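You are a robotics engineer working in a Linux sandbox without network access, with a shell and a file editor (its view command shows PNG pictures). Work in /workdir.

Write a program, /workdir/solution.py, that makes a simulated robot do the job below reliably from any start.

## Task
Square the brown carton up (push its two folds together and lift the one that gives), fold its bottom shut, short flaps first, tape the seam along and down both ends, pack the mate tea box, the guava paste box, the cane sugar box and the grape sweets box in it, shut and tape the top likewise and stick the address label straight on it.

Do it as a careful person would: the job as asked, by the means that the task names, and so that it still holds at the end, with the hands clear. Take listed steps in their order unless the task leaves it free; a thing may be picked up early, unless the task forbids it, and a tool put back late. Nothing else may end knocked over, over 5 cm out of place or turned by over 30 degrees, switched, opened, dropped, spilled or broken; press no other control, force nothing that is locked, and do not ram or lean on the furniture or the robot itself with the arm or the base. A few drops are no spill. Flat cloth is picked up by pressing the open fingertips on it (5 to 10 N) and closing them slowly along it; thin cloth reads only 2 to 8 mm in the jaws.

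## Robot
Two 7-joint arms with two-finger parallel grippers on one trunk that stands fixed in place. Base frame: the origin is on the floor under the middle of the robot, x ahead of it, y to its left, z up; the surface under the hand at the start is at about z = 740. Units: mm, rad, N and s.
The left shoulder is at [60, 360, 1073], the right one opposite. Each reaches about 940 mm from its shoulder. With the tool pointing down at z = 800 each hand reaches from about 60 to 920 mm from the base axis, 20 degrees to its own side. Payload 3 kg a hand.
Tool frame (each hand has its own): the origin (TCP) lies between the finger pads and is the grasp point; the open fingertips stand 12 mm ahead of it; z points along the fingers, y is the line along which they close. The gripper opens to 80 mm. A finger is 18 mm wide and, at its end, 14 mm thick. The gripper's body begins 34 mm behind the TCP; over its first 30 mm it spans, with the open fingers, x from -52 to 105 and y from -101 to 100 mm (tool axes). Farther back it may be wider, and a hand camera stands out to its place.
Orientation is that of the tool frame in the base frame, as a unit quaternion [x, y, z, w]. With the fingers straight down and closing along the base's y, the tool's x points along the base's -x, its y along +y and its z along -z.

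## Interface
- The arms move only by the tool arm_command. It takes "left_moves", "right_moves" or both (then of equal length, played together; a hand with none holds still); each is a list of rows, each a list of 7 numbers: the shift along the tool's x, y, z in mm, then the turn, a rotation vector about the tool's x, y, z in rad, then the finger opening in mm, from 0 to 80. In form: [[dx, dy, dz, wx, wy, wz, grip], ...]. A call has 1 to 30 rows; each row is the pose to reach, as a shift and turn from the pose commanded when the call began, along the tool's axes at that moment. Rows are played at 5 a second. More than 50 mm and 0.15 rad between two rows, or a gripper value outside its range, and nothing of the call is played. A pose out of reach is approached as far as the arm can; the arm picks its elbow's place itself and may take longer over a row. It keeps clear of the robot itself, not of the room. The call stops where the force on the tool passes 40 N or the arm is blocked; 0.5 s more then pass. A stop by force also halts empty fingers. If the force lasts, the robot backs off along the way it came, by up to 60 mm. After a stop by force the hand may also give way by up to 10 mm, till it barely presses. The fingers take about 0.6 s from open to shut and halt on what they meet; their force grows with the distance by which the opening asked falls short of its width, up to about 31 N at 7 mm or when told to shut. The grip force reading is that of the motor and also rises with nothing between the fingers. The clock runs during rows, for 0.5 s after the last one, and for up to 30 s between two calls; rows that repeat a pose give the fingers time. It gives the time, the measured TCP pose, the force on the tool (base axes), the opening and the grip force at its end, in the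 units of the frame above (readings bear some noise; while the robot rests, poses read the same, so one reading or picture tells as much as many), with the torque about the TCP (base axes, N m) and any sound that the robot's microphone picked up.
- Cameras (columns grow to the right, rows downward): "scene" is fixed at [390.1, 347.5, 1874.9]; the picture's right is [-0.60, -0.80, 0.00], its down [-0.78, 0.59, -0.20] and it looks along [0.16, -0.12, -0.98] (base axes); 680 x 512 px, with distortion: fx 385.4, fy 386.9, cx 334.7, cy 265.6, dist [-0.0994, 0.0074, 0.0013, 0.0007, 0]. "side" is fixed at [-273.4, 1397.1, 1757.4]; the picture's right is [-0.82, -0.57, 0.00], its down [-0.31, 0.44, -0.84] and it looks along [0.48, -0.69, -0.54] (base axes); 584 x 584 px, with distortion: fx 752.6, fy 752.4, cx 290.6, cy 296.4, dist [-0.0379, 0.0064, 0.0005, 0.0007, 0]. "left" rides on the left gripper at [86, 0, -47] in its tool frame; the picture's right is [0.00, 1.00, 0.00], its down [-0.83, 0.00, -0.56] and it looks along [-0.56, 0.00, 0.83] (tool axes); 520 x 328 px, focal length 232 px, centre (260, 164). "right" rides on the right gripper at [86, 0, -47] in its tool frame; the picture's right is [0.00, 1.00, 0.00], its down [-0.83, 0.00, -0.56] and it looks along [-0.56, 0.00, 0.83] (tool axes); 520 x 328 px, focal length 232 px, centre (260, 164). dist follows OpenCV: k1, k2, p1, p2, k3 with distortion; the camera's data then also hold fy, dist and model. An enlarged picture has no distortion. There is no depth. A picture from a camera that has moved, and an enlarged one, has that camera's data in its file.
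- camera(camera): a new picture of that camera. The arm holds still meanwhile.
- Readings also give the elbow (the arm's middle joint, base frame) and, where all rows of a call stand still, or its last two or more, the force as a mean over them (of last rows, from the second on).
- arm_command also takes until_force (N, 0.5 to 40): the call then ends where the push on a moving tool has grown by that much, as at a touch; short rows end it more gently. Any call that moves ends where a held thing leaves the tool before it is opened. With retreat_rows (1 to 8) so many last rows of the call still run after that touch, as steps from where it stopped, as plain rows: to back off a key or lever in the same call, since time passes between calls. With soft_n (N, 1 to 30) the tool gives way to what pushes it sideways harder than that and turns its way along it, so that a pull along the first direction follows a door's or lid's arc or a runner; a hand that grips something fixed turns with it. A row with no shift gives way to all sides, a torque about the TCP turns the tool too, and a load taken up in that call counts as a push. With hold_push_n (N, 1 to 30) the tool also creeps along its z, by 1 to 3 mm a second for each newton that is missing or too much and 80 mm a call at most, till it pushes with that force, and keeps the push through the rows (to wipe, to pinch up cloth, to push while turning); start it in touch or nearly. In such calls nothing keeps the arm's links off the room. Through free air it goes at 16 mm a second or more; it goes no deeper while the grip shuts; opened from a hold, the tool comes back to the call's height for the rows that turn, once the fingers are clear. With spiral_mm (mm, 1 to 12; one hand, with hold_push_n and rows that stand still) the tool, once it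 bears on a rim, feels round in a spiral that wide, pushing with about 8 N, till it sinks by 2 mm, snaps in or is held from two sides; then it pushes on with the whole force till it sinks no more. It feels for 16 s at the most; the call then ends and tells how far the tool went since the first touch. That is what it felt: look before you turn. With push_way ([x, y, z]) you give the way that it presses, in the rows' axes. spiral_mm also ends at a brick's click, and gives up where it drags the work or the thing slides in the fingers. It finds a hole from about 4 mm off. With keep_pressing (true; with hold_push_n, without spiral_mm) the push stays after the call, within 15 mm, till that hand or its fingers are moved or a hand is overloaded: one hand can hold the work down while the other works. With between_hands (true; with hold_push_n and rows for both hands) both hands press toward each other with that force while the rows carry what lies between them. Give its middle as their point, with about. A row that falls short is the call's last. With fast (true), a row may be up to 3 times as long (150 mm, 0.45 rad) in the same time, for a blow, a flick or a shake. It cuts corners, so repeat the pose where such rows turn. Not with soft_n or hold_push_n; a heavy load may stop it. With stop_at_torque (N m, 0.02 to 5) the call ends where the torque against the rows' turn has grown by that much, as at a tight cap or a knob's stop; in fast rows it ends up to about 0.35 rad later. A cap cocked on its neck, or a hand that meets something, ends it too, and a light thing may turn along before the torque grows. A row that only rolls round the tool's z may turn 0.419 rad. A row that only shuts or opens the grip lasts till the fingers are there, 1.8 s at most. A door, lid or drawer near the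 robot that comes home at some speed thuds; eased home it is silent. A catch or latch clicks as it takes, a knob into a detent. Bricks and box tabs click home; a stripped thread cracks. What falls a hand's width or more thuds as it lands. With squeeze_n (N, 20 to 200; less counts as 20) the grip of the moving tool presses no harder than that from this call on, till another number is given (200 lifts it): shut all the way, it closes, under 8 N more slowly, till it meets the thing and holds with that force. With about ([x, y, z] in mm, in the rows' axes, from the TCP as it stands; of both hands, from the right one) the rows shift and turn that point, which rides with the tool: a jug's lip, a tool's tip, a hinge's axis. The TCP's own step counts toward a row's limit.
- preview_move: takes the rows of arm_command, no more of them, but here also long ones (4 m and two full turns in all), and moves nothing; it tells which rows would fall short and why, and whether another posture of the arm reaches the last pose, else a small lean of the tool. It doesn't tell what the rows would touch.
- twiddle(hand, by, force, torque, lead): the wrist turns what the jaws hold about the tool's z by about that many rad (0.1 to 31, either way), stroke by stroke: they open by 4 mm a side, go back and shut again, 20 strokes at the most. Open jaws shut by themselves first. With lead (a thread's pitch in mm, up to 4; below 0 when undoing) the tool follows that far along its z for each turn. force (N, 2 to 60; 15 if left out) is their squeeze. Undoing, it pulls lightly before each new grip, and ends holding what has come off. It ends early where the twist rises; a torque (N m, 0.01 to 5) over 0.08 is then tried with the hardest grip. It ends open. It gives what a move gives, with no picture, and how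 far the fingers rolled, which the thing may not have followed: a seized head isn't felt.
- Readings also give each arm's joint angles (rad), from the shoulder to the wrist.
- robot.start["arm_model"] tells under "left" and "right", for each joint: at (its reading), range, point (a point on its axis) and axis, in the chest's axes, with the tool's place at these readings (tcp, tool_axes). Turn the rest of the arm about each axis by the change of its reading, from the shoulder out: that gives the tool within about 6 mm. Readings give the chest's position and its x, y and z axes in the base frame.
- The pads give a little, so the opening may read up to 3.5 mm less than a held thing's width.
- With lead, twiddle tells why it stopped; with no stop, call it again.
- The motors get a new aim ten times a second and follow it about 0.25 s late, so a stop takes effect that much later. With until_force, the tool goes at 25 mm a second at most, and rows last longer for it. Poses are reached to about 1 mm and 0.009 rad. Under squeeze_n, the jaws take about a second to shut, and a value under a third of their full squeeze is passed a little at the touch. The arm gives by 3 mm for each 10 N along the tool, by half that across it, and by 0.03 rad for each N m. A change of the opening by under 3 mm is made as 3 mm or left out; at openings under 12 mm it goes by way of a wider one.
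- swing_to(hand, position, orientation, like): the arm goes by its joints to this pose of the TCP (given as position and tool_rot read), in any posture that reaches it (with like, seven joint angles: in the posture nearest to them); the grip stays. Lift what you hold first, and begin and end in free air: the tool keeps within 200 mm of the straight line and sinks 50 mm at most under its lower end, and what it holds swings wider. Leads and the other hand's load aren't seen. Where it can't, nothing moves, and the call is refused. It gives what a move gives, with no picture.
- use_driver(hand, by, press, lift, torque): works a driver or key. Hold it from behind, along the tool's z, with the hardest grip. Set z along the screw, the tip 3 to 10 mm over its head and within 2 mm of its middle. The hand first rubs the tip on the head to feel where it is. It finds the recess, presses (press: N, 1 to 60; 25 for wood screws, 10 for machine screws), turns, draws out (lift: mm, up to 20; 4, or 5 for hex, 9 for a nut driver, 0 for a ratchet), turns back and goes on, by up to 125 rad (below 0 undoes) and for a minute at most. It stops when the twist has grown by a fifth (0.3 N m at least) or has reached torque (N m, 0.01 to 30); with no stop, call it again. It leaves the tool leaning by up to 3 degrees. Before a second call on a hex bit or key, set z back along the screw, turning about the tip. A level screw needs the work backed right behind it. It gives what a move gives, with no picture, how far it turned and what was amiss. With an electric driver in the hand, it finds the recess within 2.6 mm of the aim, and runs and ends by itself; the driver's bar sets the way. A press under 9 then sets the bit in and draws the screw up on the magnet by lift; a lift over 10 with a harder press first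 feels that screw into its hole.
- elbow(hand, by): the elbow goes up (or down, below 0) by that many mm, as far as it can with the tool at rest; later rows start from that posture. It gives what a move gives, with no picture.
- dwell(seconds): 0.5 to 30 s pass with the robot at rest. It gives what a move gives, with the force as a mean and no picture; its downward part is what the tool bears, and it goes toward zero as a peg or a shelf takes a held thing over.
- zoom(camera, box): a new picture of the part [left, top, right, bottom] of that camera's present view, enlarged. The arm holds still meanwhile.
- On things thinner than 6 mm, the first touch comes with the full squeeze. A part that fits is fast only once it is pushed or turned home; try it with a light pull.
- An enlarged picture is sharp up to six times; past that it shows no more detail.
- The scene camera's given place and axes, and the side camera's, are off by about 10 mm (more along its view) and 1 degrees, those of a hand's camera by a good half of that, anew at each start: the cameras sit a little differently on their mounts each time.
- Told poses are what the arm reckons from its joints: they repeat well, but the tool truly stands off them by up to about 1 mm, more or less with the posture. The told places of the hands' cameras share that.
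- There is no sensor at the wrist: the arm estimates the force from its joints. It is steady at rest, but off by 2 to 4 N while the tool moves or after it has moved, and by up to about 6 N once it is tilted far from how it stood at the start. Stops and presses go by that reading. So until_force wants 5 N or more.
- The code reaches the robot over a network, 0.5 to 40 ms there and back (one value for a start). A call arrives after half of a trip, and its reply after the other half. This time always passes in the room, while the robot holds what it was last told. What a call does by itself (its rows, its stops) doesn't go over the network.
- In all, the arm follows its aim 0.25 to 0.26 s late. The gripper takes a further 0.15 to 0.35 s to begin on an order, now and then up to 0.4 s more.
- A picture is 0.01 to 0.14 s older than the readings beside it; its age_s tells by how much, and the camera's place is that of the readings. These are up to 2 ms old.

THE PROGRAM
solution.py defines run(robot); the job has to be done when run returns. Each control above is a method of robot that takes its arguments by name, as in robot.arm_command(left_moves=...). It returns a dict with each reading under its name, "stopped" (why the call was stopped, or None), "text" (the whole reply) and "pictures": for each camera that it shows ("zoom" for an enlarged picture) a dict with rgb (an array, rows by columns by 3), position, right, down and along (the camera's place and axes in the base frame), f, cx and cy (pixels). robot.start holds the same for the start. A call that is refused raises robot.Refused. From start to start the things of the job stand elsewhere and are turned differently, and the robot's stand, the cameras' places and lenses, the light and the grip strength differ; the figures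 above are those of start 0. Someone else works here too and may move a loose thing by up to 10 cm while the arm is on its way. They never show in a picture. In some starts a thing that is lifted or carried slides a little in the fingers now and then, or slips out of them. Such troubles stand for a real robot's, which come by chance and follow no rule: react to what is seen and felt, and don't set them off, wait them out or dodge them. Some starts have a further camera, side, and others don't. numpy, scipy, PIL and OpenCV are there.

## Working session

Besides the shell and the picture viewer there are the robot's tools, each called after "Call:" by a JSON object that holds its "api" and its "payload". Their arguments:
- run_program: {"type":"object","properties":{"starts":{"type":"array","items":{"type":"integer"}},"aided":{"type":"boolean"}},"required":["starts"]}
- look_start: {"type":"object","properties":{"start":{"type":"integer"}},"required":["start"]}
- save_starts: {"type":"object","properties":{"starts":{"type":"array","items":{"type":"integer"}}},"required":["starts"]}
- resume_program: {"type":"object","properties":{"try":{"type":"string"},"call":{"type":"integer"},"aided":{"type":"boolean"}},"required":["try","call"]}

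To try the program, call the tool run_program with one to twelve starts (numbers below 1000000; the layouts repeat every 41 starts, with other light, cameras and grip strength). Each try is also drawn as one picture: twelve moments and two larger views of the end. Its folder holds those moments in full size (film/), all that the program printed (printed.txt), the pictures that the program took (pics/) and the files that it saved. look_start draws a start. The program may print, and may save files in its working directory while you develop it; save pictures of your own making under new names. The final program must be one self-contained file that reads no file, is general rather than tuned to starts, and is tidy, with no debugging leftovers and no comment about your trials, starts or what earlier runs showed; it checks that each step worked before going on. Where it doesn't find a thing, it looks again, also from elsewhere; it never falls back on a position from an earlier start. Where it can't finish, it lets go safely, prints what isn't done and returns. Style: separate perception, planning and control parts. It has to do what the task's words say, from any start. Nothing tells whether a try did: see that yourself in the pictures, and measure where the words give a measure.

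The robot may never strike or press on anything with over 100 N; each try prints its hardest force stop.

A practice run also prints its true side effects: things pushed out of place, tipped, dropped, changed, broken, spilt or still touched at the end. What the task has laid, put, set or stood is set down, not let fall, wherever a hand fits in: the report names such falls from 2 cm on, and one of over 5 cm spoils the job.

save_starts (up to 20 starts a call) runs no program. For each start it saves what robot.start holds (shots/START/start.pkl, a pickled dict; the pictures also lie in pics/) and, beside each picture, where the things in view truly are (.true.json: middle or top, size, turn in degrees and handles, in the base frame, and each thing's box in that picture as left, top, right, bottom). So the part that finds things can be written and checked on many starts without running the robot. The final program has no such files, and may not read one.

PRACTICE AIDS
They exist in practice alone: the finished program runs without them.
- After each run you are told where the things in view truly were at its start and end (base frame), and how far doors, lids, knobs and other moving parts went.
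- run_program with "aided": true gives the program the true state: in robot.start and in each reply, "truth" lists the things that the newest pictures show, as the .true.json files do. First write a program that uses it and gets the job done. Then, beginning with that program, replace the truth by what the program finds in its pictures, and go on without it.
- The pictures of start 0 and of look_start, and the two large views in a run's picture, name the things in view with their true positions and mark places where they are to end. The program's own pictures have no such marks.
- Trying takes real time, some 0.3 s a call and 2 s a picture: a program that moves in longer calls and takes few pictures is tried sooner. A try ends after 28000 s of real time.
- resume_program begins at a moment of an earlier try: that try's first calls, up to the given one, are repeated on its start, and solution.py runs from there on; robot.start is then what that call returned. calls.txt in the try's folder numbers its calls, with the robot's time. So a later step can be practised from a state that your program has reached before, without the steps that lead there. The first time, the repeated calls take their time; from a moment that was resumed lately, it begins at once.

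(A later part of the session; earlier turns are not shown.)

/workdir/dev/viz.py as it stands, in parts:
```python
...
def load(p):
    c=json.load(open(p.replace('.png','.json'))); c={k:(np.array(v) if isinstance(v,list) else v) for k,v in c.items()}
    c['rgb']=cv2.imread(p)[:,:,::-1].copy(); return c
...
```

```bash
cd /workdir; cat src/50_control.py src/52_mover.py src/60_job.py
```

```text
# ======================================================================== control

class Arms:
    """Moves the two arms and keeps track of what they were told and what they report."""

    ROWS_PER_SECOND = 5
    ROWS_PER_CALL = 30

    def __init__(self, robot):
        self.robot = robot
        self.readings = robot.start
        self.sounds = []
        self.aim = {hand: self.pose(hand) for hand in HANDS}
        self.opening = {hand: float(np.clip(self.width(hand), 0, 80)) for hand in HANDS}

    def call(self, control, **arguments):
        reply = getattr(self.robot, control)(**arguments)
        if 'left_position' in reply:
            self.readings = reply
        self.sounds += [line for line in reply['text'].splitlines() if line.startswith('heard')]
        return reply

    def pose(self, hand):
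        rotation = Rotation.from_quat(self.readings[hand + '_tool_rot']).as_matrix()
        return frame(rotation, self.readings[hand + '_position'])

    def force(self, hand):
        return np.array(self.readings[hand + '_contact_force'])

    def width(self, hand):
        return self.readings[hand + '_grip_width']

    def joints(self, hand):
        return np.array(self.readings[hand + '_joint angles'])

    def picture(self, hand):
        """A picture from a hand's camera, with the pose of that hand."""
        return self.call('camera', camera=hand)['pictures'][hand], self.pose(hand)

    def wait(self, seconds):
        self.call('dwell', seconds=seconds)

    def move(self, paths, speed=150.0, spin=35.0, opening=None, settle=0, **options):
        """Play poses through together; `paths` maps hands to a pose or to equally long lists.

        Raises Setback if a force stops the move (unless it was asked to) or a hand falls short.
        """
        self.opening.update(opening or {})
        rows = self._rows(paths, speed, spin, settle)
        count = len(next(iter(rows.values())))
        for part in np.array_split(np.arange(count), -(-count // self.ROWS_PER_CALL)):
            moves = {hand + '_moves': [self._row(hand, poses[i]) for i in part] for hand, poses in rows.items()}
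            reply = self.call('arm_command', **moves, **options)
            short = [hand for hand, poses in rows.items() if self._fell_short(hand, poses[part[-1]], reply)]
            for hand, poses in rows.items():
                self.aim[hand] = self.pose(hand) if reply['stopped'] or hand in short else poses[part[-1]]
            if reply['stopped'] and 'until_force' in options:
                return reply
            if reply['stopped'] or short:
                raise Setback(reply['stopped'] or f'the {short[0]} hand fell short of its aim')
        return reply

    def grip(self, openings, settle=3, **options):
        self.move({hand: self.aim[hand] for hand in openings}, opening=openings, settle=settle, **options)

    def swing(self, hand, pose, posture):
        """Go to a pose by the joints, through free air."""
        try:
            reply = self.call('swing_to', hand=hand, position=pose[:3, 3].tolist(), like=posture.tolist(),
                              orientation=Rotation.from_matrix(pose[:3, :3]).as_quat().tolist())
        except self.robot.Refused as refusal:
            raise Setback(f'the {hand} arm cannot swing there: {refusal}')
        self.aim[hand] = self.pose(hand) if reply['stopped'] else pose
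        if reply['stopped']:
            raise Setback(reply['stopped'])

    def _rows(self, paths, speed, spin, settle):
        paths = {hand: [path] if isinstance(path, np.ndarray) else list(path) for hand, path in paths.items()}
        per_row = vec(min(speed, 240), min(spin, 41)) / self.ROWS_PER_SECOND
        rows = {hand: [] for hand in paths}
        last = dict(self.aim)
        for goals in zip(*paths.values()):
            goals = dict(zip(paths, goals))
            count = max(1, int(np.ceil(max(np.max(apart(last[hand], goals[hand]) / per_row) for hand in goals))))
            for hand, goal in goals.items():
                rows[hand] += [blend(last[hand], goal, (i + 1) / count) for i in range(count)]
            last = goals
        return {hand: poses + poses[-1:] * settle for hand, poses in rows.items()}

    def _row(self, hand, pose):
        step = inverse(self.aim[hand]) @ pose
        return [*step[:3, 3].tolist(), *rotation_vector(step[:3, :3]).tolist(), float(self.opening[hand])]

    def _fell_short(self, hand, goal, reply):
        distance, angle = apart(self.pose(hand), goal)
        if 'out of reach' in reply['text']:
            return distance > 5 or angle > 2
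        return distance > 18 or angle > 8


class Mover:
    """Takes the hands from one piece of work to the next, high over the table."""

    CRUISE = 1130.0

    def __init__(self, arms, room):
        self.arms, self.room = arms, room
        start = arms.robot.start
        chest = frame(np.transpose(start['chest axes']), start['chest position'])
        self.models = {hand: Arm(start['arm_model'][hand], chest, SIDE[hand]) for hand in HANDS}
        self.height = self.CRUISE

    def aloft(self, hand, pose, joints):
        """A pose lifted to cruising height, and drawn toward the shoulder if it is out of reach there."""
        model = self.models[hand]
        high = at_height(pose, max(self.height + 60 * abs(pose[2, 1]), pose[2, 3]))
        for _ in range(8):
            track = model.follow([pose, high], joints)
            if track is not None and track[-1, 3] > min(0.75, joints[3] - 0.05):
                return high, track[-1]
            high = shifted(high, 30 * unit((model.points[0] - high[:3, 3]) * (1, 1, 0)))
        return raised(pose, 100), joints

    def rise(self, *hands):
        paths = {}
        for hand in hands:
            pose = self.arms.aim[hand]
            high, _ = self.aloft(hand, pose, self.arms.joints(hand))
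            if apart(pose, high)[0] > 5:
                paths[hand] = [raised(pose, (high[2, 3] - pose[2, 3]) / 2), high]
        if paths:
            self.arms.move(paths, speed=240)

    def travel(self, paths, opening=None, more=()):
        """Bring hands to the first poses of their paths, in postures that can follow those paths."""
        self.rise(*paths)
        straight, descents = {}, {}
        for hand, path in paths.items():
            model = self.models[hand]
            comfort, track = model.best_track(path, self.room, more)
            if track is None:
                raise Setback(f'the work is out of the {hand} arm\'s reach')
            high, posture = self.aloft(hand, path[0], track[0])
            across = model.follow([self.arms.aim[hand], high], self.arms.joints(hand))
            if across is not None and np.abs(across[-1] - posture).max() < 0.6 and model.comfort(across, self.room) > 0.2:
                straight[hand] = high
            else:
                self.arms.swing(hand, high, posture)
            descents[hand] = [raised(path[0], (high[2, 3] - path[0][2, 3]) / 2), path[0]]
        if straight or opening:
            self.arms.move({hand: straight.get(hand, self.arms.aim[hand]) for hand in paths}, 240, 41, opening)
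        if any(apart(self.arms.aim[hand], path[0])[0] > 1 for hand, path in paths.items()):
            self.arms.move(descents, speed=200)

    def park(self, *hands):
        self.travel({hand: [frame(pointing_down(90 * SIDE[hand]), (500, 400 * SIDE[hand], self.height))] for hand in hands})


# ======================================================================== the job

def expect(condition, otherwise):
    if not condition:
        raise Setback(otherwise)


def together(stages):
    """Turn a list of poses for both hands into a path for each hand."""
    return {hand: [stage[hand] for stage in stages] for hand in stages[0]}


def both(opening):
    return dict.fromkeys(HANDS, opening)


class Job:
    """The steps of the job. Each looks first, acts, and checks what it has done."""

    def __init__(self, robot):
        self.arms, self.room = Arms(robot), Room()
        self.mover = Mover(self.arms, self.room)
        self.lenses = {hand: Lens() for hand in HANDS}
        self.carton = self.spot = None

    def steps(self):
        closing = lambda end: [(f'shutting the {end}', self.shut), (f'taping the {end}', self.tape)]
        return [('finding the things', self.survey), ('squaring the carton', self.square),
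                ('standing the carton on its top', self.stand_up), *closing('bottom'),
                ('laying the carton down', self.tip_over), ('standing the carton on its bottom', self.stand_up),
                ('opening the top', self.spread), *[(f'packing the {name}', partial(self.pack, name)) for name in BOXES],
                *closing('top'), ('sticking the label on', self.label)]

    # ---- looking

    def look(self, *hands):
        return [View(*self.arms.picture(hand), self.arms.width(hand), self.lenses[hand]) for hand in hands]

    def look_from(self, poses):
        self.mover.travel({hand: [pose] for hand, pose in poses.items()}, dict.fromkeys(poses, 80))
        return self.look(*poses)

    def seek(self, what, finder, place, hands=HANDS):
        """Look at a place until a finder finds its thing, from other sides if need be."""
        views = []
        for dx, dy, dz in ((0, 0, 0), (60, -50, 30), (-60, 50, 60)):
            x, y = np.clip(place[0] + dx, 520, 720), place[1] + dy
            views += self.look_from({hand: watching(hand, x, y, self.mover.height + dz) for hand in hands})
            found = finder(views)
            if found is not None:
                return found
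        raise Setback(f'the {what} is not to be seen')

    def see_carton(self, *guesses, hands=HANDS):
        guesses = guesses or (self.carton,)
        self.mover.height = max(Mover.CRUISE, max(outline(guess.shape(), 2)[:, 2].max() for guess in guesses) + 165)
        self.carton = self.seek('carton', lambda views: find_carton(views, *guesses), guesses[0].frame[:2, 3], hands)
        return self.carton

    def confirm_carton(self, *hands):
        """A last look from close by: is the carton still where the hands expect it?"""
        carton, found = fit_carton(self.look(*hands), self.carton, (8, 5, 3))
        expect(found.support > 0.35 and apart(carton.frame, self.carton.frame)[0] < 6, 'the carton has been moved')

    def survey(self):
        self.mover.rise(*HANDS)
        views = []
        for poses in zip(*map(survey_poses, HANDS)):
            self.arms.move(dict(zip(HANDS, poses)), 240, 41, both(80), settle=1)
            views += self.look(*HANDS)
        for lens in self.lenses.values():
            learn_colour_cast([view for view in views if view.lens is lens])
        expect(learn_mounts(views, list(self.lenses.values())) > 60, 'the views share too little to check the cameras')
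        self.carton = find_flat_carton(views) or self.seek('carton', find_flat_carton, (620, 0))
        finders = {name: (partial(find_box, name=name), (650, 250)) for name in BOXES}
        finders.update(gun=(find_gun, (650, -200)), label=(find_label, (620, -300)))
        for name, (finder, place) in finders.items():
            pose = finder(views)
            self.room.things[name] = self.seek(name, finder, place) if pose is None else pose
        self.room.top, self.room.relief = map_table(views, self.room.shapes() + self.carton.shape(), Room.CELL)
        self.spot = plan_spot(self.room)

    # ---- the carton

    def square(self):
        arms = self.arms
        plan = plan_squaring(self.see_carton(), self.room)
        if plan.clearance(self.room) < 0:
            self.drag(plan_drag(self.carton, self.room))
            plan = plan_squaring(self.see_carton(), self.room)
        self.mover.travel({hand: plan.path(hand) for hand in HANDS}, both(plan.OPENING))
        self.confirm_carton(*HANDS)
        arms.move(plan.hover(0), speed=40, settle=1)
        rest = arms.force(plan.leading) - arms.force(plan.trailing)

        def correction(wanted):
            line = unit(arms.aim[plan.leading][:3, 3] - arms.aim[plan.trailing][:3, 3])
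            return 0.45 * (wanted - (arms.force(plan.leading) - arms.force(plan.trailing) - rest) @ line / 2)

        press = 0.0
        for _ in range(8):
            press += min(correction(31), 5.5)
            arms.move(plan.poses(*plan.BEGINNING, press), speed=20, settle=1)
            if correction(31) < 0.7:
                break
        expect(press < 24, 'the fingers have missed the folds')
        for *stage, push in plan.STAGES:
            press += np.clip(correction(push), -6, 2) if push else 0
            arms.move(plan.poses(*stage, press), speed=60, settle=1)
        arms.wait(5)
        arms.move(together([plan.poses(*stage, press) for stage in plan.RETURN]), speed=60)
        arms.move(together(plan.leaving(press)), speed=40)
        expect(self.see_carton(plan.result()).skew > -25, 'the carton has not stayed open')

    def drag(self, shift):
        """Slide the flat carton under the fingertips of one hand."""
        hand = 'left' if self.carton.frame[1, 3] > 0 else 'right'
        over = fingertips(pointing_down(90 * SIDE[hand]), (*self.carton.frame[:2, 3], TABLE + 16))
        self.mover.travel({hand: [raised(over, 40), shifted(over, shift)]}, {hand: 80})
        self.confirm_carton(hand)
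        self.arms.move({hand: over})
        self.arms.move({hand: at_height(over, TABLE + TIP + 2 * BOARD - 3.5)}, speed=15, settle=1)
        self.arms.move({hand: shifted(self.arms.aim[hand], shift)}, speed=40)
        self.arms.move({hand: raised(self.arms.aim[hand], 30)}, speed=60)
        self.carton = self.carton.moved(*shift)

    def stand_up(self):
        arms = self.arms
        plan = plan_stand_up(self.carton, self.spot, self.room, self.mover.models)
        hand, ready = plan.hand, backed(plan.grasp, 55)
        self.mover.park(*(other for other in HANDS if other != hand))
        self.mover.travel({hand: [ready, plan.grasp] + plan.path}, {hand: 50})
        self.confirm_carton(hand)
        arms.move({hand: plan.grasp}, speed=60, settle=1)
        arms.grip({hand: 0}, squeeze_n=200)
        arms.move({hand: plan.path[:-1]}, speed=90, spin=25)
        arms.move({hand: plan.path[-1]}, speed=25, settle=1)
        arms.grip({hand: 30}, settle=2)
        arms.move({hand: backed(arms.aim[hand], 50)}, speed=100)
        expect(self.see_carton(plan.goal, self.carton).standing, 'the carton is not standing')

    def shut(self):
        self.fold_short_flaps()
        self.fold_long_flaps()

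    def fold_short_flaps(self):
        arms, carton = self.arms, self.carton
        first = min(*carton.flaps[2:], 0)
        folding = [short_flap_poses(carton, angle) for angle in (first, *range(15, 151, 15))]
        ready = short_flap_poses(carton, first, 25)
        self.mover.travel(together([ready] + folding[::3]), both(0))
        self.confirm_carton(*HANDS)
        arms.move(together([short_flap_poses(carton, first, 4)]), speed=60)
        arms.move(together(folding), speed=32)
        arms.wait(10)
        arms.move(together(folding[:5:-1] + [short_flap_poses(carton, 78, 25)]), speed=45)
        self.see_carton(replace(carton, skew=0.0, flaps=(*carton.flaps[:2], 88, 88)))

    def fold_long_flaps(self):
        arms, carton = self.arms, self.carton
        first = min(*carton.flaps[:2], 0) - 1
        angles = [first, *(angle for angle in (-40, -25, -10) if angle > first), 10, 20, 30, 50, 70, 88]
        folding = [long_flap_poses(carton, angle) for angle in angles]
        self.mover.travel(together([long_flap_poses(carton, first, 10)] + folding[::2]), both(SHUTTING_OPENING))
        self.confirm_carton(*HANDS)
        jammed = arms.move(together(folding), speed=35, until_force=20)['stopped']
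        if not jammed:
            arms.wait(4)
            arms.move(together([long_flap_poses(carton, 60, 4), long_flap_poses(carton, 30, 8)]), speed=70)
        expect(not jammed, 'the long flaps do not go down over the short ones')
        self.see_carton(replace(carton, flaps=(50, 50, 90, 90)))

    def hold_carton(self, along, lean):
        """Press both long flaps down with the left hand."""
        poses = [holding_pose(self.carton, along, lean, height) for height in (62, 4, -3)]
        self.mover.travel({'left': poses}, {'left': HOLDING_OPENING})
        self.arms.move({'left': poses[1]}, speed=40)
        self.arms.move({'left': poses[2]}, speed=15, settle=1)

    def release_carton(self):
        self.arms.move({'left': raised(self.arms.aim['left'], 70)}, speed=60)
        self.mover.park('left')

    def tape(self):
        self.hold_carton(60, 25)
        self.see_carton(replace(self.carton, flaps=SHUT), hands=['right'])
        grasp = self.take_gun()
        try:
            self.lay_tape()
        finally:
            self.put_gun_back(grasp)
        expect(min(self.see_carton().flaps[:2]) > 75, 'the tape does not hold the flaps')

    def take_gun(self):
        arms, things = self.arms, self.room.things
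        things['gun'] = self.seek('tape gun', find_gun, things['gun'][:2, 3] + (60, 60), ['right'])
        grasp = gun_grasp(things['gun'], self.room, self.carton.shape())
        self.mover.travel({'right': [backed(grasp, 45), grasp]}, {'right': 50})
        arms.move({'right': grasp}, speed=40, settle=1)
        arms.grip({'right': 0}, squeeze_n=200)
        arms.move({'right': raised(grasp, 40)}, speed=50, settle=1)
        expect(abs(arms.width('right') - GUN_HANDLE_WIDTH) < 4, 'the tape gun is not in the hand')
        return grasp

    def put_gun_back(self, grasp):
        arms = self.arms
        self.mover.travel({'right': [raised(grasp, 25)]})
        arms.move({'right': raised(grasp, 1)}, speed=25, settle=1)
        arms.grip({'right': 50}, settle=2)
        arms.move({'right': backed(grasp, 50)}, speed=100)

    def lay_tape(self):
        """One strip: up the right end, along the seam and down the left end."""
        arms, end = self.arms, HALF_LONG
        poses = lambda *stations: [taping_pose(self.carton, *station) for station in stations]
        roll = lambda *stations, speed=30: arms.move({'right': poses(*stations)}, speed=speed, spin=30, settle=1)
        self.mover.travel({'right': poses((-end - 35, -61, 32), (-end, 17, 15), (end - 9, 8, -20), (end + 16, 6, -75),
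                                          (end + 2, -64, -75))})
        roll((-end - 20, -61, 32))
        roll((-end - 2, -61, 32), speed=15)
        roll((-end - 1, -43, 32), (-end + 1, -9, 32))
        roll((-end - 13, -7, 32), (-end - 12, 11, 25), (-end - 4, 17, 15), (-end + 8, 17, 5))
        roll((-end + 8, 8, 0), speed=15)
        roll((-end + 70, 8, 5))
        self.release_carton()
        roll((5, 8, -5), (55, 8, -10), (end - 9, 8, -20), speed=35)
        roll((end - 6, 11, -45), (end - 4, 14, -60), (end + 10, 14, -68), (end + 16, 6, -75), (end + 17, -14, -75))
        self.hold_carton(0, 0)
        roll((end + 2, -14, -75), speed=15)
        roll((end + 2, -64, -75))
        roll((end + 6, -64, -55), (end + 6, -64, -40), (end + 30, -64, -45))
        self.release_carton()
        roll((end + 35, -20, -55), (end + 30, 70, -50), (0, 90, -20), (-200, 90, 0), speed=200)

    def tip_over(self):
        arms = self.arms
        plan = Tipping(self.carton)
        frames, start = plan.frames(), self.carton.frame
        path = [plan.hands(pose, -6) for pose in frames]
        self.mover.travel(together([plan.hands(start, 50)] + path[::3] + [plan.hands(frames[-1], 40)]), both(plan.OPENING))
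        self.confirm_carton(*HANDS)
        arms.move(plan.hands(start, 6), speed=80)
        arms.move(plan.hands(start, -6), speed=15, settle=1)
        arms.move(together(path[:-1]), speed=70, spin=25)
        arms.move(path[-1], speed=20, settle=1)
        arms.move(together([plan.hands(frames[-1], 8), plan.hands(frames[-1], 40)]), speed=50)
        expect(not self.see_carton(plan.goal, replace(self.carton)).standing, 'the carton is still upside down')

    def spread(self):
        arms, carton = self.arms, self.carton
        bending = [spreading_poses(carton, angle) for angle in (0, 20, 40, 60, 80, 92)]
        ready = spreading_poses(carton, 0, 10)
        self.mover.travel(together([{hand: raised(pose, 50) for hand, pose in ready.items()}] + bending[::2]), both(80))
        self.confirm_carton(*HANDS)
        arms.move(ready, speed=50)
        arms.move(together(bending), speed=40)
        arms.wait(8)
        arms.move(together(bending[:1:-1] + [spreading_poses(carton, 30)]), speed=60)
        expect(max(self.see_carton(replace(carton, flaps=(-52, -52, 0, 0))).flaps[:2]) < -35, 'the flaps do not stay open')

    # ---- the boxes

    def pack(self, name):
        arms, room, size = self.arms, self.room, BOXES[name][1]
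        room.things[name] = box = self.seek(name, partial(find_box, name=name), room.things[name][:2, 3] - (0, 90), ['left'])
        grasp = choose_box_grasp(name, room, self.carton, self.mover.models['left'])
        self.mover.travel({'left': [raised(grasp, 45), grasp]}, {'left': 80})
        arms.move({'left': grasp}, speed=40, settle=1)
        arms.grip({'left': 0}, settle=5, squeeze_n=20)
        expect(abs(arms.width('left') - size[1]) < 6, f'the {name} is not in the hand')
        path = packing_path(self.carton, name, inverse(grasp) @ box)
        self.mover.travel({'left': path}, more=self.carton.shape())
        arms.move({'left': path[1]})
        arms.move({'left': path[2:-1]}, speed=40, spin=18)
        arms.move({'left': path[-1]}, speed=20, settle=1)
        arms.grip({'left': size[1] + 8})
        arms.move({'left': path[-2:1:-1]}, speed=40, spin=22)
        arms.move({'left': path[0]})
        del room.things[name]
        self.see_carton()

    # ---- the label

    def label(self):
        arms, things = self.arms, self.room.things
        things['label'] = self.seek('label', find_label, things['label'][:2, 3] + (20, 110), ['right'])
        path = peeling_path(things['label'])
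        self.mover.travel({'right': path}, {'right': LABEL_OPENING})
        arms.move({'right': path[1]})
        arms.move({'right': path[2:4]}, speed=25, settle=1)
        arms.grip({'right': 0}, settle=4)
        arms.move({'right': path[4:]}, speed=35)
        self.hold_carton(88, 25)
        path = laying_path(self.carton)
        self.mover.travel({'right': path})
        arms.move({'right': path[1]}, speed=100, settle=5)
        arms.move({'right': path[2:]}, speed=25, settle=1)
        arms.grip({'right': 20})
        arms.move({'right': shifted(path[-1], self.carton.ground[:3, :3] @ (0, -45, 0))}, speed=25)
        arms.move({'right': raised(arms.aim['right'], 50)}, speed=60)
        self.release_carton()
        self.see_carton()
        presses = [self.carton.ground @ fingertips(pointing_down(-90), LABEL_PLACE + (0, y, self.carton.crease + 2))
                   for y in (38, 0, -38)]
        self.mover.travel({'right': [raised(presses[0], 30)]}, {'right': 20})
        for press in presses:
            arms.move({'right': [raised(press, 15), raised(press, -3), raised(press, 15)]}, speed=25)
        self.see_carton()

    def let_go(self):
        for hand in HANDS:
            self.arms.move({hand: raised(self.arms.aim[hand], 40)}, speed=40)


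def run(robot):
    job = Job(robot)
    steps = job.steps()
    for index, (name, step) in enumerate(steps):
        for _ in range(3):
            try:
                step()
                break
            except Setback as setback:
                print(f'{name}: {setback}')
                job.let_go()
        else:
            print('Not done:', ', '.join(name for name, _ in steps[index:]))
            return
    job.mover.park(*HANDS)
    print('Done.')
```

```bash
cd /workdir; cat dev/fake.py dev/mk.sh dev/ld.py dev/pr.sh dev/mont.py dev/t10.py; ls runs
```

```text
# kinematic stand-in: checks plans of all layouts without the simulator
exec(open('/workdir/dev/ld.py').read())
import json,viz,traceback
class Fake:
    class Refused(Exception): pass
    def __init__(s,n):
        s.start=pickle.load(open(f'/workdir/shots/{n}/start.pkl','rb')); s.start.pop('pictures'); st=s.start
        ch=frame(np.transpose(st['chest axes']),st['chest position']); s.m={h:Arm(st['arm_model'][h],ch,SIDE[h]) for h in HANDS}
        s.q={h:s.m[h].at.copy() for h in HANDS}; s.P={h:frame(Rotation.from_quat(st[h+'_tool_rot']).as_matrix(),st[h+'_position']) for h in HANDS}; s.w=both(80); s.t=0; s.notes={}; s.tag=''; s.job=None
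    def rep(s,text=''):
        r=dict(text=text,stopped=None,clock=s.t)
        for h in HANDS: r.update({h+'_position':s.P[h][:3,3],h+'_tool_rot':Rotation.from_matrix(s.P[h][:3,:3]).as_quat(),h+'_contact_force':[0,0,0],h+'_grip_width':s.w[h],h+'_joint angles':s.q[h]})
        return r
    def note(s,k,v):
        k=s.tag+':'+k; s.notes[k]=min(s.notes.get(k,1e9),v)
    def arm_command(s,**k):
        for h in HANDS:
            P0=s.P[h]
            for row in k.get(h+'_moves',[]):
                P=P0@frame(Rotation.from_rotvec(row[3:6]).as_matrix(),row[:3]); d,a=apart(P,s.P[h]); assert d<=50 and a<=8.59
                q=s.m[h].solve(P,s.q[h])
                if q is None: s.note(h[0]+' UNREACH',0)
                else:
                    s.q[h]=q; L=s.m[h].limits; sp=np.minimum(q-L[:,0],L[:,1]-q)
                    if sp.min()<.05: s.note(h[0]+' j%d'%(sp.argmin()+1),sp.min())
                    if q[3]<.6: s.note(h[0]+' stretch',q[3])
                s.P[h]=P; s.w[h]=row[6]
                if P[2,3]<1050 and s.job.room.things:
                    skip=[n for n in s.job.room.things if np.linalg.norm(s.job.room.things[n][:2,3]-P[:2,3])<62]
                    c=s.job.room.clearance(hand_points([P],row[6] or 22),skip)
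                    if c<2: s.note(h[0]+' gap',c)
        s.t+=len(k.get('left_moves') or k['right_moves'])/5+.5; return s.rep()
    def swing_to(s,hand,position,orientation,like):
        s.P[hand]=frame(Rotation.from_quat(orientation).as_matrix(),position); s.q[hand]=np.array(like); s.t+=4; s.sw=getattr(s,'sw',0)+1; return s.rep()
    def dwell(s,seconds): s.t+=seconds; return s.rep()
def truth_of(n):
    t={}
    for f in glob.glob(f'/workdir/shots/{n}/pics/*.true.json'):
        for o in json.load(open(f))['things']: t[o['name']]=o
    return t
def expect(c,m): pass
class FakeJob(Job):
    def look(s,*h): return []
    def confirm_carton(s,*h): pass
    def survey(s):
        t=truth_of(s.n); o=t['brown carton']; c=carry(planar(*o['centre'][:2],o['yaw']+90),(0,-75,0)); s.carton=lying_carton(*c[:2],o['yaw']+90,FLAT); T=s.room.things
        for n in BOXES: T[n]=planar(*t[n]['centre'][:2],t[n]['yaw'],t[n]['centre'][2])
        l=t['address label']; T['label']=planar(*l['centre'][:2],l['yaw']+90,815)
        g=t.get('red tape gun'); T['gun']=planar(*g['handles'][0][:2],g['yaw'],769) if g else planar(l['centre'][0]-30,l['centre'][1]+150,5,769)
        v=viz.load(f'/workdir/shots/{s.n}/pics/000_scene.png'); im=viz.ortho(v,740,300,1100,-600,700,k=.2,grid=0).astype(float)[::-1,::-1]
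        blue=(im[...,2]-im[...,0])>.12*im[...,1]; edge=300+5*np.argmax(blue.mean(1)>.15)
        white=(im.min(2)>150)[:,100:160].mean(1); white[:88]=0; foot=300+5*np.argmax(white>.5) if (white>.5).any() else 1000; foot=max(foot,c[0]+160)
        P=plane_points(0,5.); s.room.top=(P[...,0]>edge).astype(np.uint8); s.room.relief=np.where((P[...,0]>foot)&(abs(P[...,1]-c[1])<210),np.minimum(1.45*(P[...,0]-foot)+10,275),0)
        s.mover.rise(*HANDS); s.spot=plan_spot(s.room); s.info='edge %d foot %d spot %s'%(edge,foot,s.spot[:2])
def find_carton(views,*g): return g[0]
def find_gun(v): return J.room.things['gun']
def find_label(v): return J.room.things['label']
def find_box(v,name): return J.room.things[name]
for n in map(int,sys.argv[1:]):
    r=Fake(n); J=r.job=FakeJob(r); J.n=n; t0=time.time()
    for name,step in J.steps():
        r.tag=''.join(w[:3] for w in name.split() if w not in('the','carton','on','its','box'))
        try: step()
        except Setback as e: r.note('SETBACK '+str(e)[:40],0)
    print(n,J.info,'t%d sw%d cpu%d'%(r.t,r.sw,time.time()-t0),' '.join('[%s %.1f]'%kv for kv in r.notes.items()),flush=True)
#!/bin/bash
# mk.sh            -> final solution.py from src/
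# mk.sh a.py b.py  -> the same with dev overlays appended
cd /workdir; cat src/*.py > solution.py; for f in "$@"; do cat dev/$f >> solution.py; done
if [ -n "$R" ]; then f=$(ls runs/${R}_*/states.pkl runs/${R}_*/*/states.pkl 2>/dev/null | head -1); python3 - "$f" >> solution.py <<'P'
import sys,pickle,base64,zlib,os
S=pickle.load(open(sys.argv[1],'rb')); k=int(os.environ['K'])
print('RESUME=%r'%base64.b64encode(S[k]).decode())
P
fi
python3 -m py_compile solution.py && echo built $(wc -l < solution.py)
import glob,pickle,sys,time
sys.path.insert(0,'/workdir/dev')
exec(''.join(open(f).read() for f in sorted(glob.glob('/workdir/src/*.py'))))
from viz import hcat,vcat,save
np.set_printoptions(precision=1,suppress=True,linewidth=200)
#!/bin/bash
# last run's printed output, compact
d=$(ls -d /workdir/runs/*/ | tail -${2:-1} | head -1); cut -c1-260 $d/printed.txt | ${1:-cat}
import sys
from PIL import Image, ImageDraw
def mont(files,out,cols=2,rot=0,scale=1.0):
    ims=[Image.open(f).convert('RGB') for f in files]
    if rot: ims=[i.rotate(rot,expand=True) for i in ims]
    if scale!=1: ims=[i.resize((int(i.width*scale),int(i.height*scale)),Image.LANCZOS) for i in ims]
    w=max(i.width for i in ims);h=max(i.height for i in ims)
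    rows=(len(ims)+cols-1)//cols
    M=Image.new('RGB',(w*cols,h*rows))
    for k,i in enumerate(ims):
        ImageDraw.Draw(i).text((3,3),files[k].split('/')[-1],fill=(255,255,0))
        M.paste(i,((k%cols)*w,(k//cols)*h))
    M.save(out)
if __name__=='__main__':
    mont(sys.argv[4:],'/workdir/dev/m.png',int(sys.argv[1]),int(sys.argv[2]),float(sys.argv[3]))
exec(open('/workdir/dev/ld.py').read())
def survey(d):
    raw,truth,arm=pickle.load(open(d+'/survey.pkl','rb')); L={h:Lens() for h in HANDS}
    views=[View(p,P,80,L[h]) for h,p,P in raw]
    for h in HANDS: learn_colour_cast([v for v in views if v.lens is L[h]])
    t=time.time(); n=learn_mounts(views,list(L.values())); print(d,n,'%.1fs'%(time.time()-t),*[(l.error,(l.cast*100).round()) for l in L.values()])
    return views,truth
def draw(v,shape,im=None,k=1):
    im=v.rgb.astype(np.uint8).copy() if im is None else im
    m=v.silhouette(shape,k); im[(m-cv2.erode(m,np.ones((3,3),np.uint8)))>0]=(255,255,0); return im
if __name__=='__main__':
  for d in sorted(glob.glob('runs/050_*')):
    views,truth=survey(d); out=[]
    def rep(n,f,t,p=180): out.append('%s %s %.1f s%.2f/%d'%(n,f.values[:2]-t[:2],wrap(f.values[2]-t[2],p),f.support,f.length))
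    t0=time.time()
    o=truth['brown carton']; sh=flat_carton_shape(); F=planar(*o['centre'][:2],o['yaw']+90)
    f=fit(views,'brown',lambda v:placed(planar(*v,TABLE),sh),[*o['centre'][:2]+vec(4,-5),o['yaw']+92],[20,20,10]); rep('flat',f,[*o['centre'][:2],o['yaw']+90])
    for n,(c,size) in BOXES.items():
        o=truth[n]; g=search(views,c,TABLE+size[2],[block(size)],range(0,180,6)); f=fit(views,'other',lambda v:placed(planar(*v,TABLE+size[2]/2),[block(size)]),g[:3],[10,10,10],(6,4,3,2)); rep(c+'%.2f'%g[3],f,[*o['centre'][:2],o['yaw']])
    o=truth['red tape gun']; sh=gun_red_shape(); g=search(views,'red',790,sh,range(0,360,6)); f=fit(views,'red',lambda v:placed(planar(*v,769),sh),g[:3],[10,10,10],(8,6,4,3,2)); rep('gun%.2f'%g[3],f,[*o['handles'][0][:2],o['yaw']],360)
    o=truth['address label']; sh=[block(LABEL)]; g=search(views,'white',815,sh,range(0,180,6),vec((400,900),(-700,-250))); f=fit(views,'white',lambda v:placed(planar(*v,815),sh),g[:3],[10,10,10],(6,4,3,2)); rep('label%.2f'%g[3],f,[*o['centre'][:2],o['yaw']+90])
    print('   ',' | '.join(out),'%.1fs'%(time.time()-t0))
004_start0
005_start0
006_start0
007_start0
008_start0
009_start0
010_start0
011_start0
011_start1
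012_start0
013_start0
014_start0
015_start0
016_start0
017_start0
018_start0
019_start0
020_start0
021_start0
022_start0
023_start0
024_start0
025_start0
026_start0
027_start0
028_start0
029_start0
030_start0
031_start0
032_start0
033_start0
034_start0
035_start0
036_start0
037_start0
038_start0
039_start0
040_start0
041_start0
042_start0
043_start0
044_start0
045_start0
046_start0
047_start0
048_start0
049_start0
050_start0
050_start13
050_start27
050_start39
050_start7
050_start8
```

```bash
cd /workdir; python3 dev/fake.py 0 27; python3 - <<'E'
import pickle
s=pickle.load(open('shots/0/start.pkl','rb'))
print(s['arm_model']['right'])
print(s.keys())
E
```

```text
0 edge 405 foot 885 spot [575.  30.] t503 sw13 cpu9 [tapbot:SETBACK the work is out of the right arm's reach 0.0] [shutop:SETBACK the work is out of the right arm's reach 0.0] [taptop:SETBACK the work is out of the right arm's reach 0.0]
27 edge 410 foot 890 spot [545.  60.] t523 sw17 cpu15 [tapbot:SETBACK the work is out of the right arm's reach 0.0] [pacguapas:l j7 0.0] [shutop:SETBACK the work is out of the right arm's reach 0.0] [taptop:SETBACK the work is out of the right arm's reach 0.0]
{'at': [0.44314, 0.49375, 0.08081, 1.54915, -0.04276, 1.10008, 0.53337], 'range': [[-2.86234, 2.86234], [-1.72788, 1.72788], [-2.86234, 2.86234], [0.10472, 3.03687], [-2.86234, 2.86234], [-0.57596, 3.12414], [-3.64774, 2.07694]], 'point': [[60.0, -360.0, 0.0], [60.0, -360.0, 0.0], [195.3, -295.8, 278.3], [257.8, -258.7, 239.3], [586.5, -68.6, 138.7], [586.5, -68.6, 138.7], [662.2, -23.8, 31.8]], 'axis': [[0.0, 0.0, 1.0], [-0.4288, 0.9034, 0.0], [0.4281, 0.2032, 0.8806], [-0.4916, 0.87, 0.0383], [0.7674, 0.4536, -0.4532], [-0.5088, 0.8609, 0.0002], [0.0001, 0.0003, -1.0]], 'slides': [False, False, False, False, False,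 False, False], 'tcp': [662.3, -23.7, -68.2], 'tool_axes': [[-1.0, -0.0003, -0.0001], [-0.0003, 1.0, 0.0003], [0.0001, 0.0003, -1.0]]}
dict_keys(['stopped', 'text', 'clock', 'left_position', 'left_tool_rot', 'left_contact_force', 'left_moment', 'left_grip_width', 'left_grip_force', 'left_joint angles', 'left_elbow', 'right_position', 'right_tool_rot', 'right_contact_force', 'right_moment', 'right_grip_width', 'right_grip_force', 'right_joint angles', 'right_elbow', 'chest position', 'chest axes', 'pictures', 'arm_model'])
```

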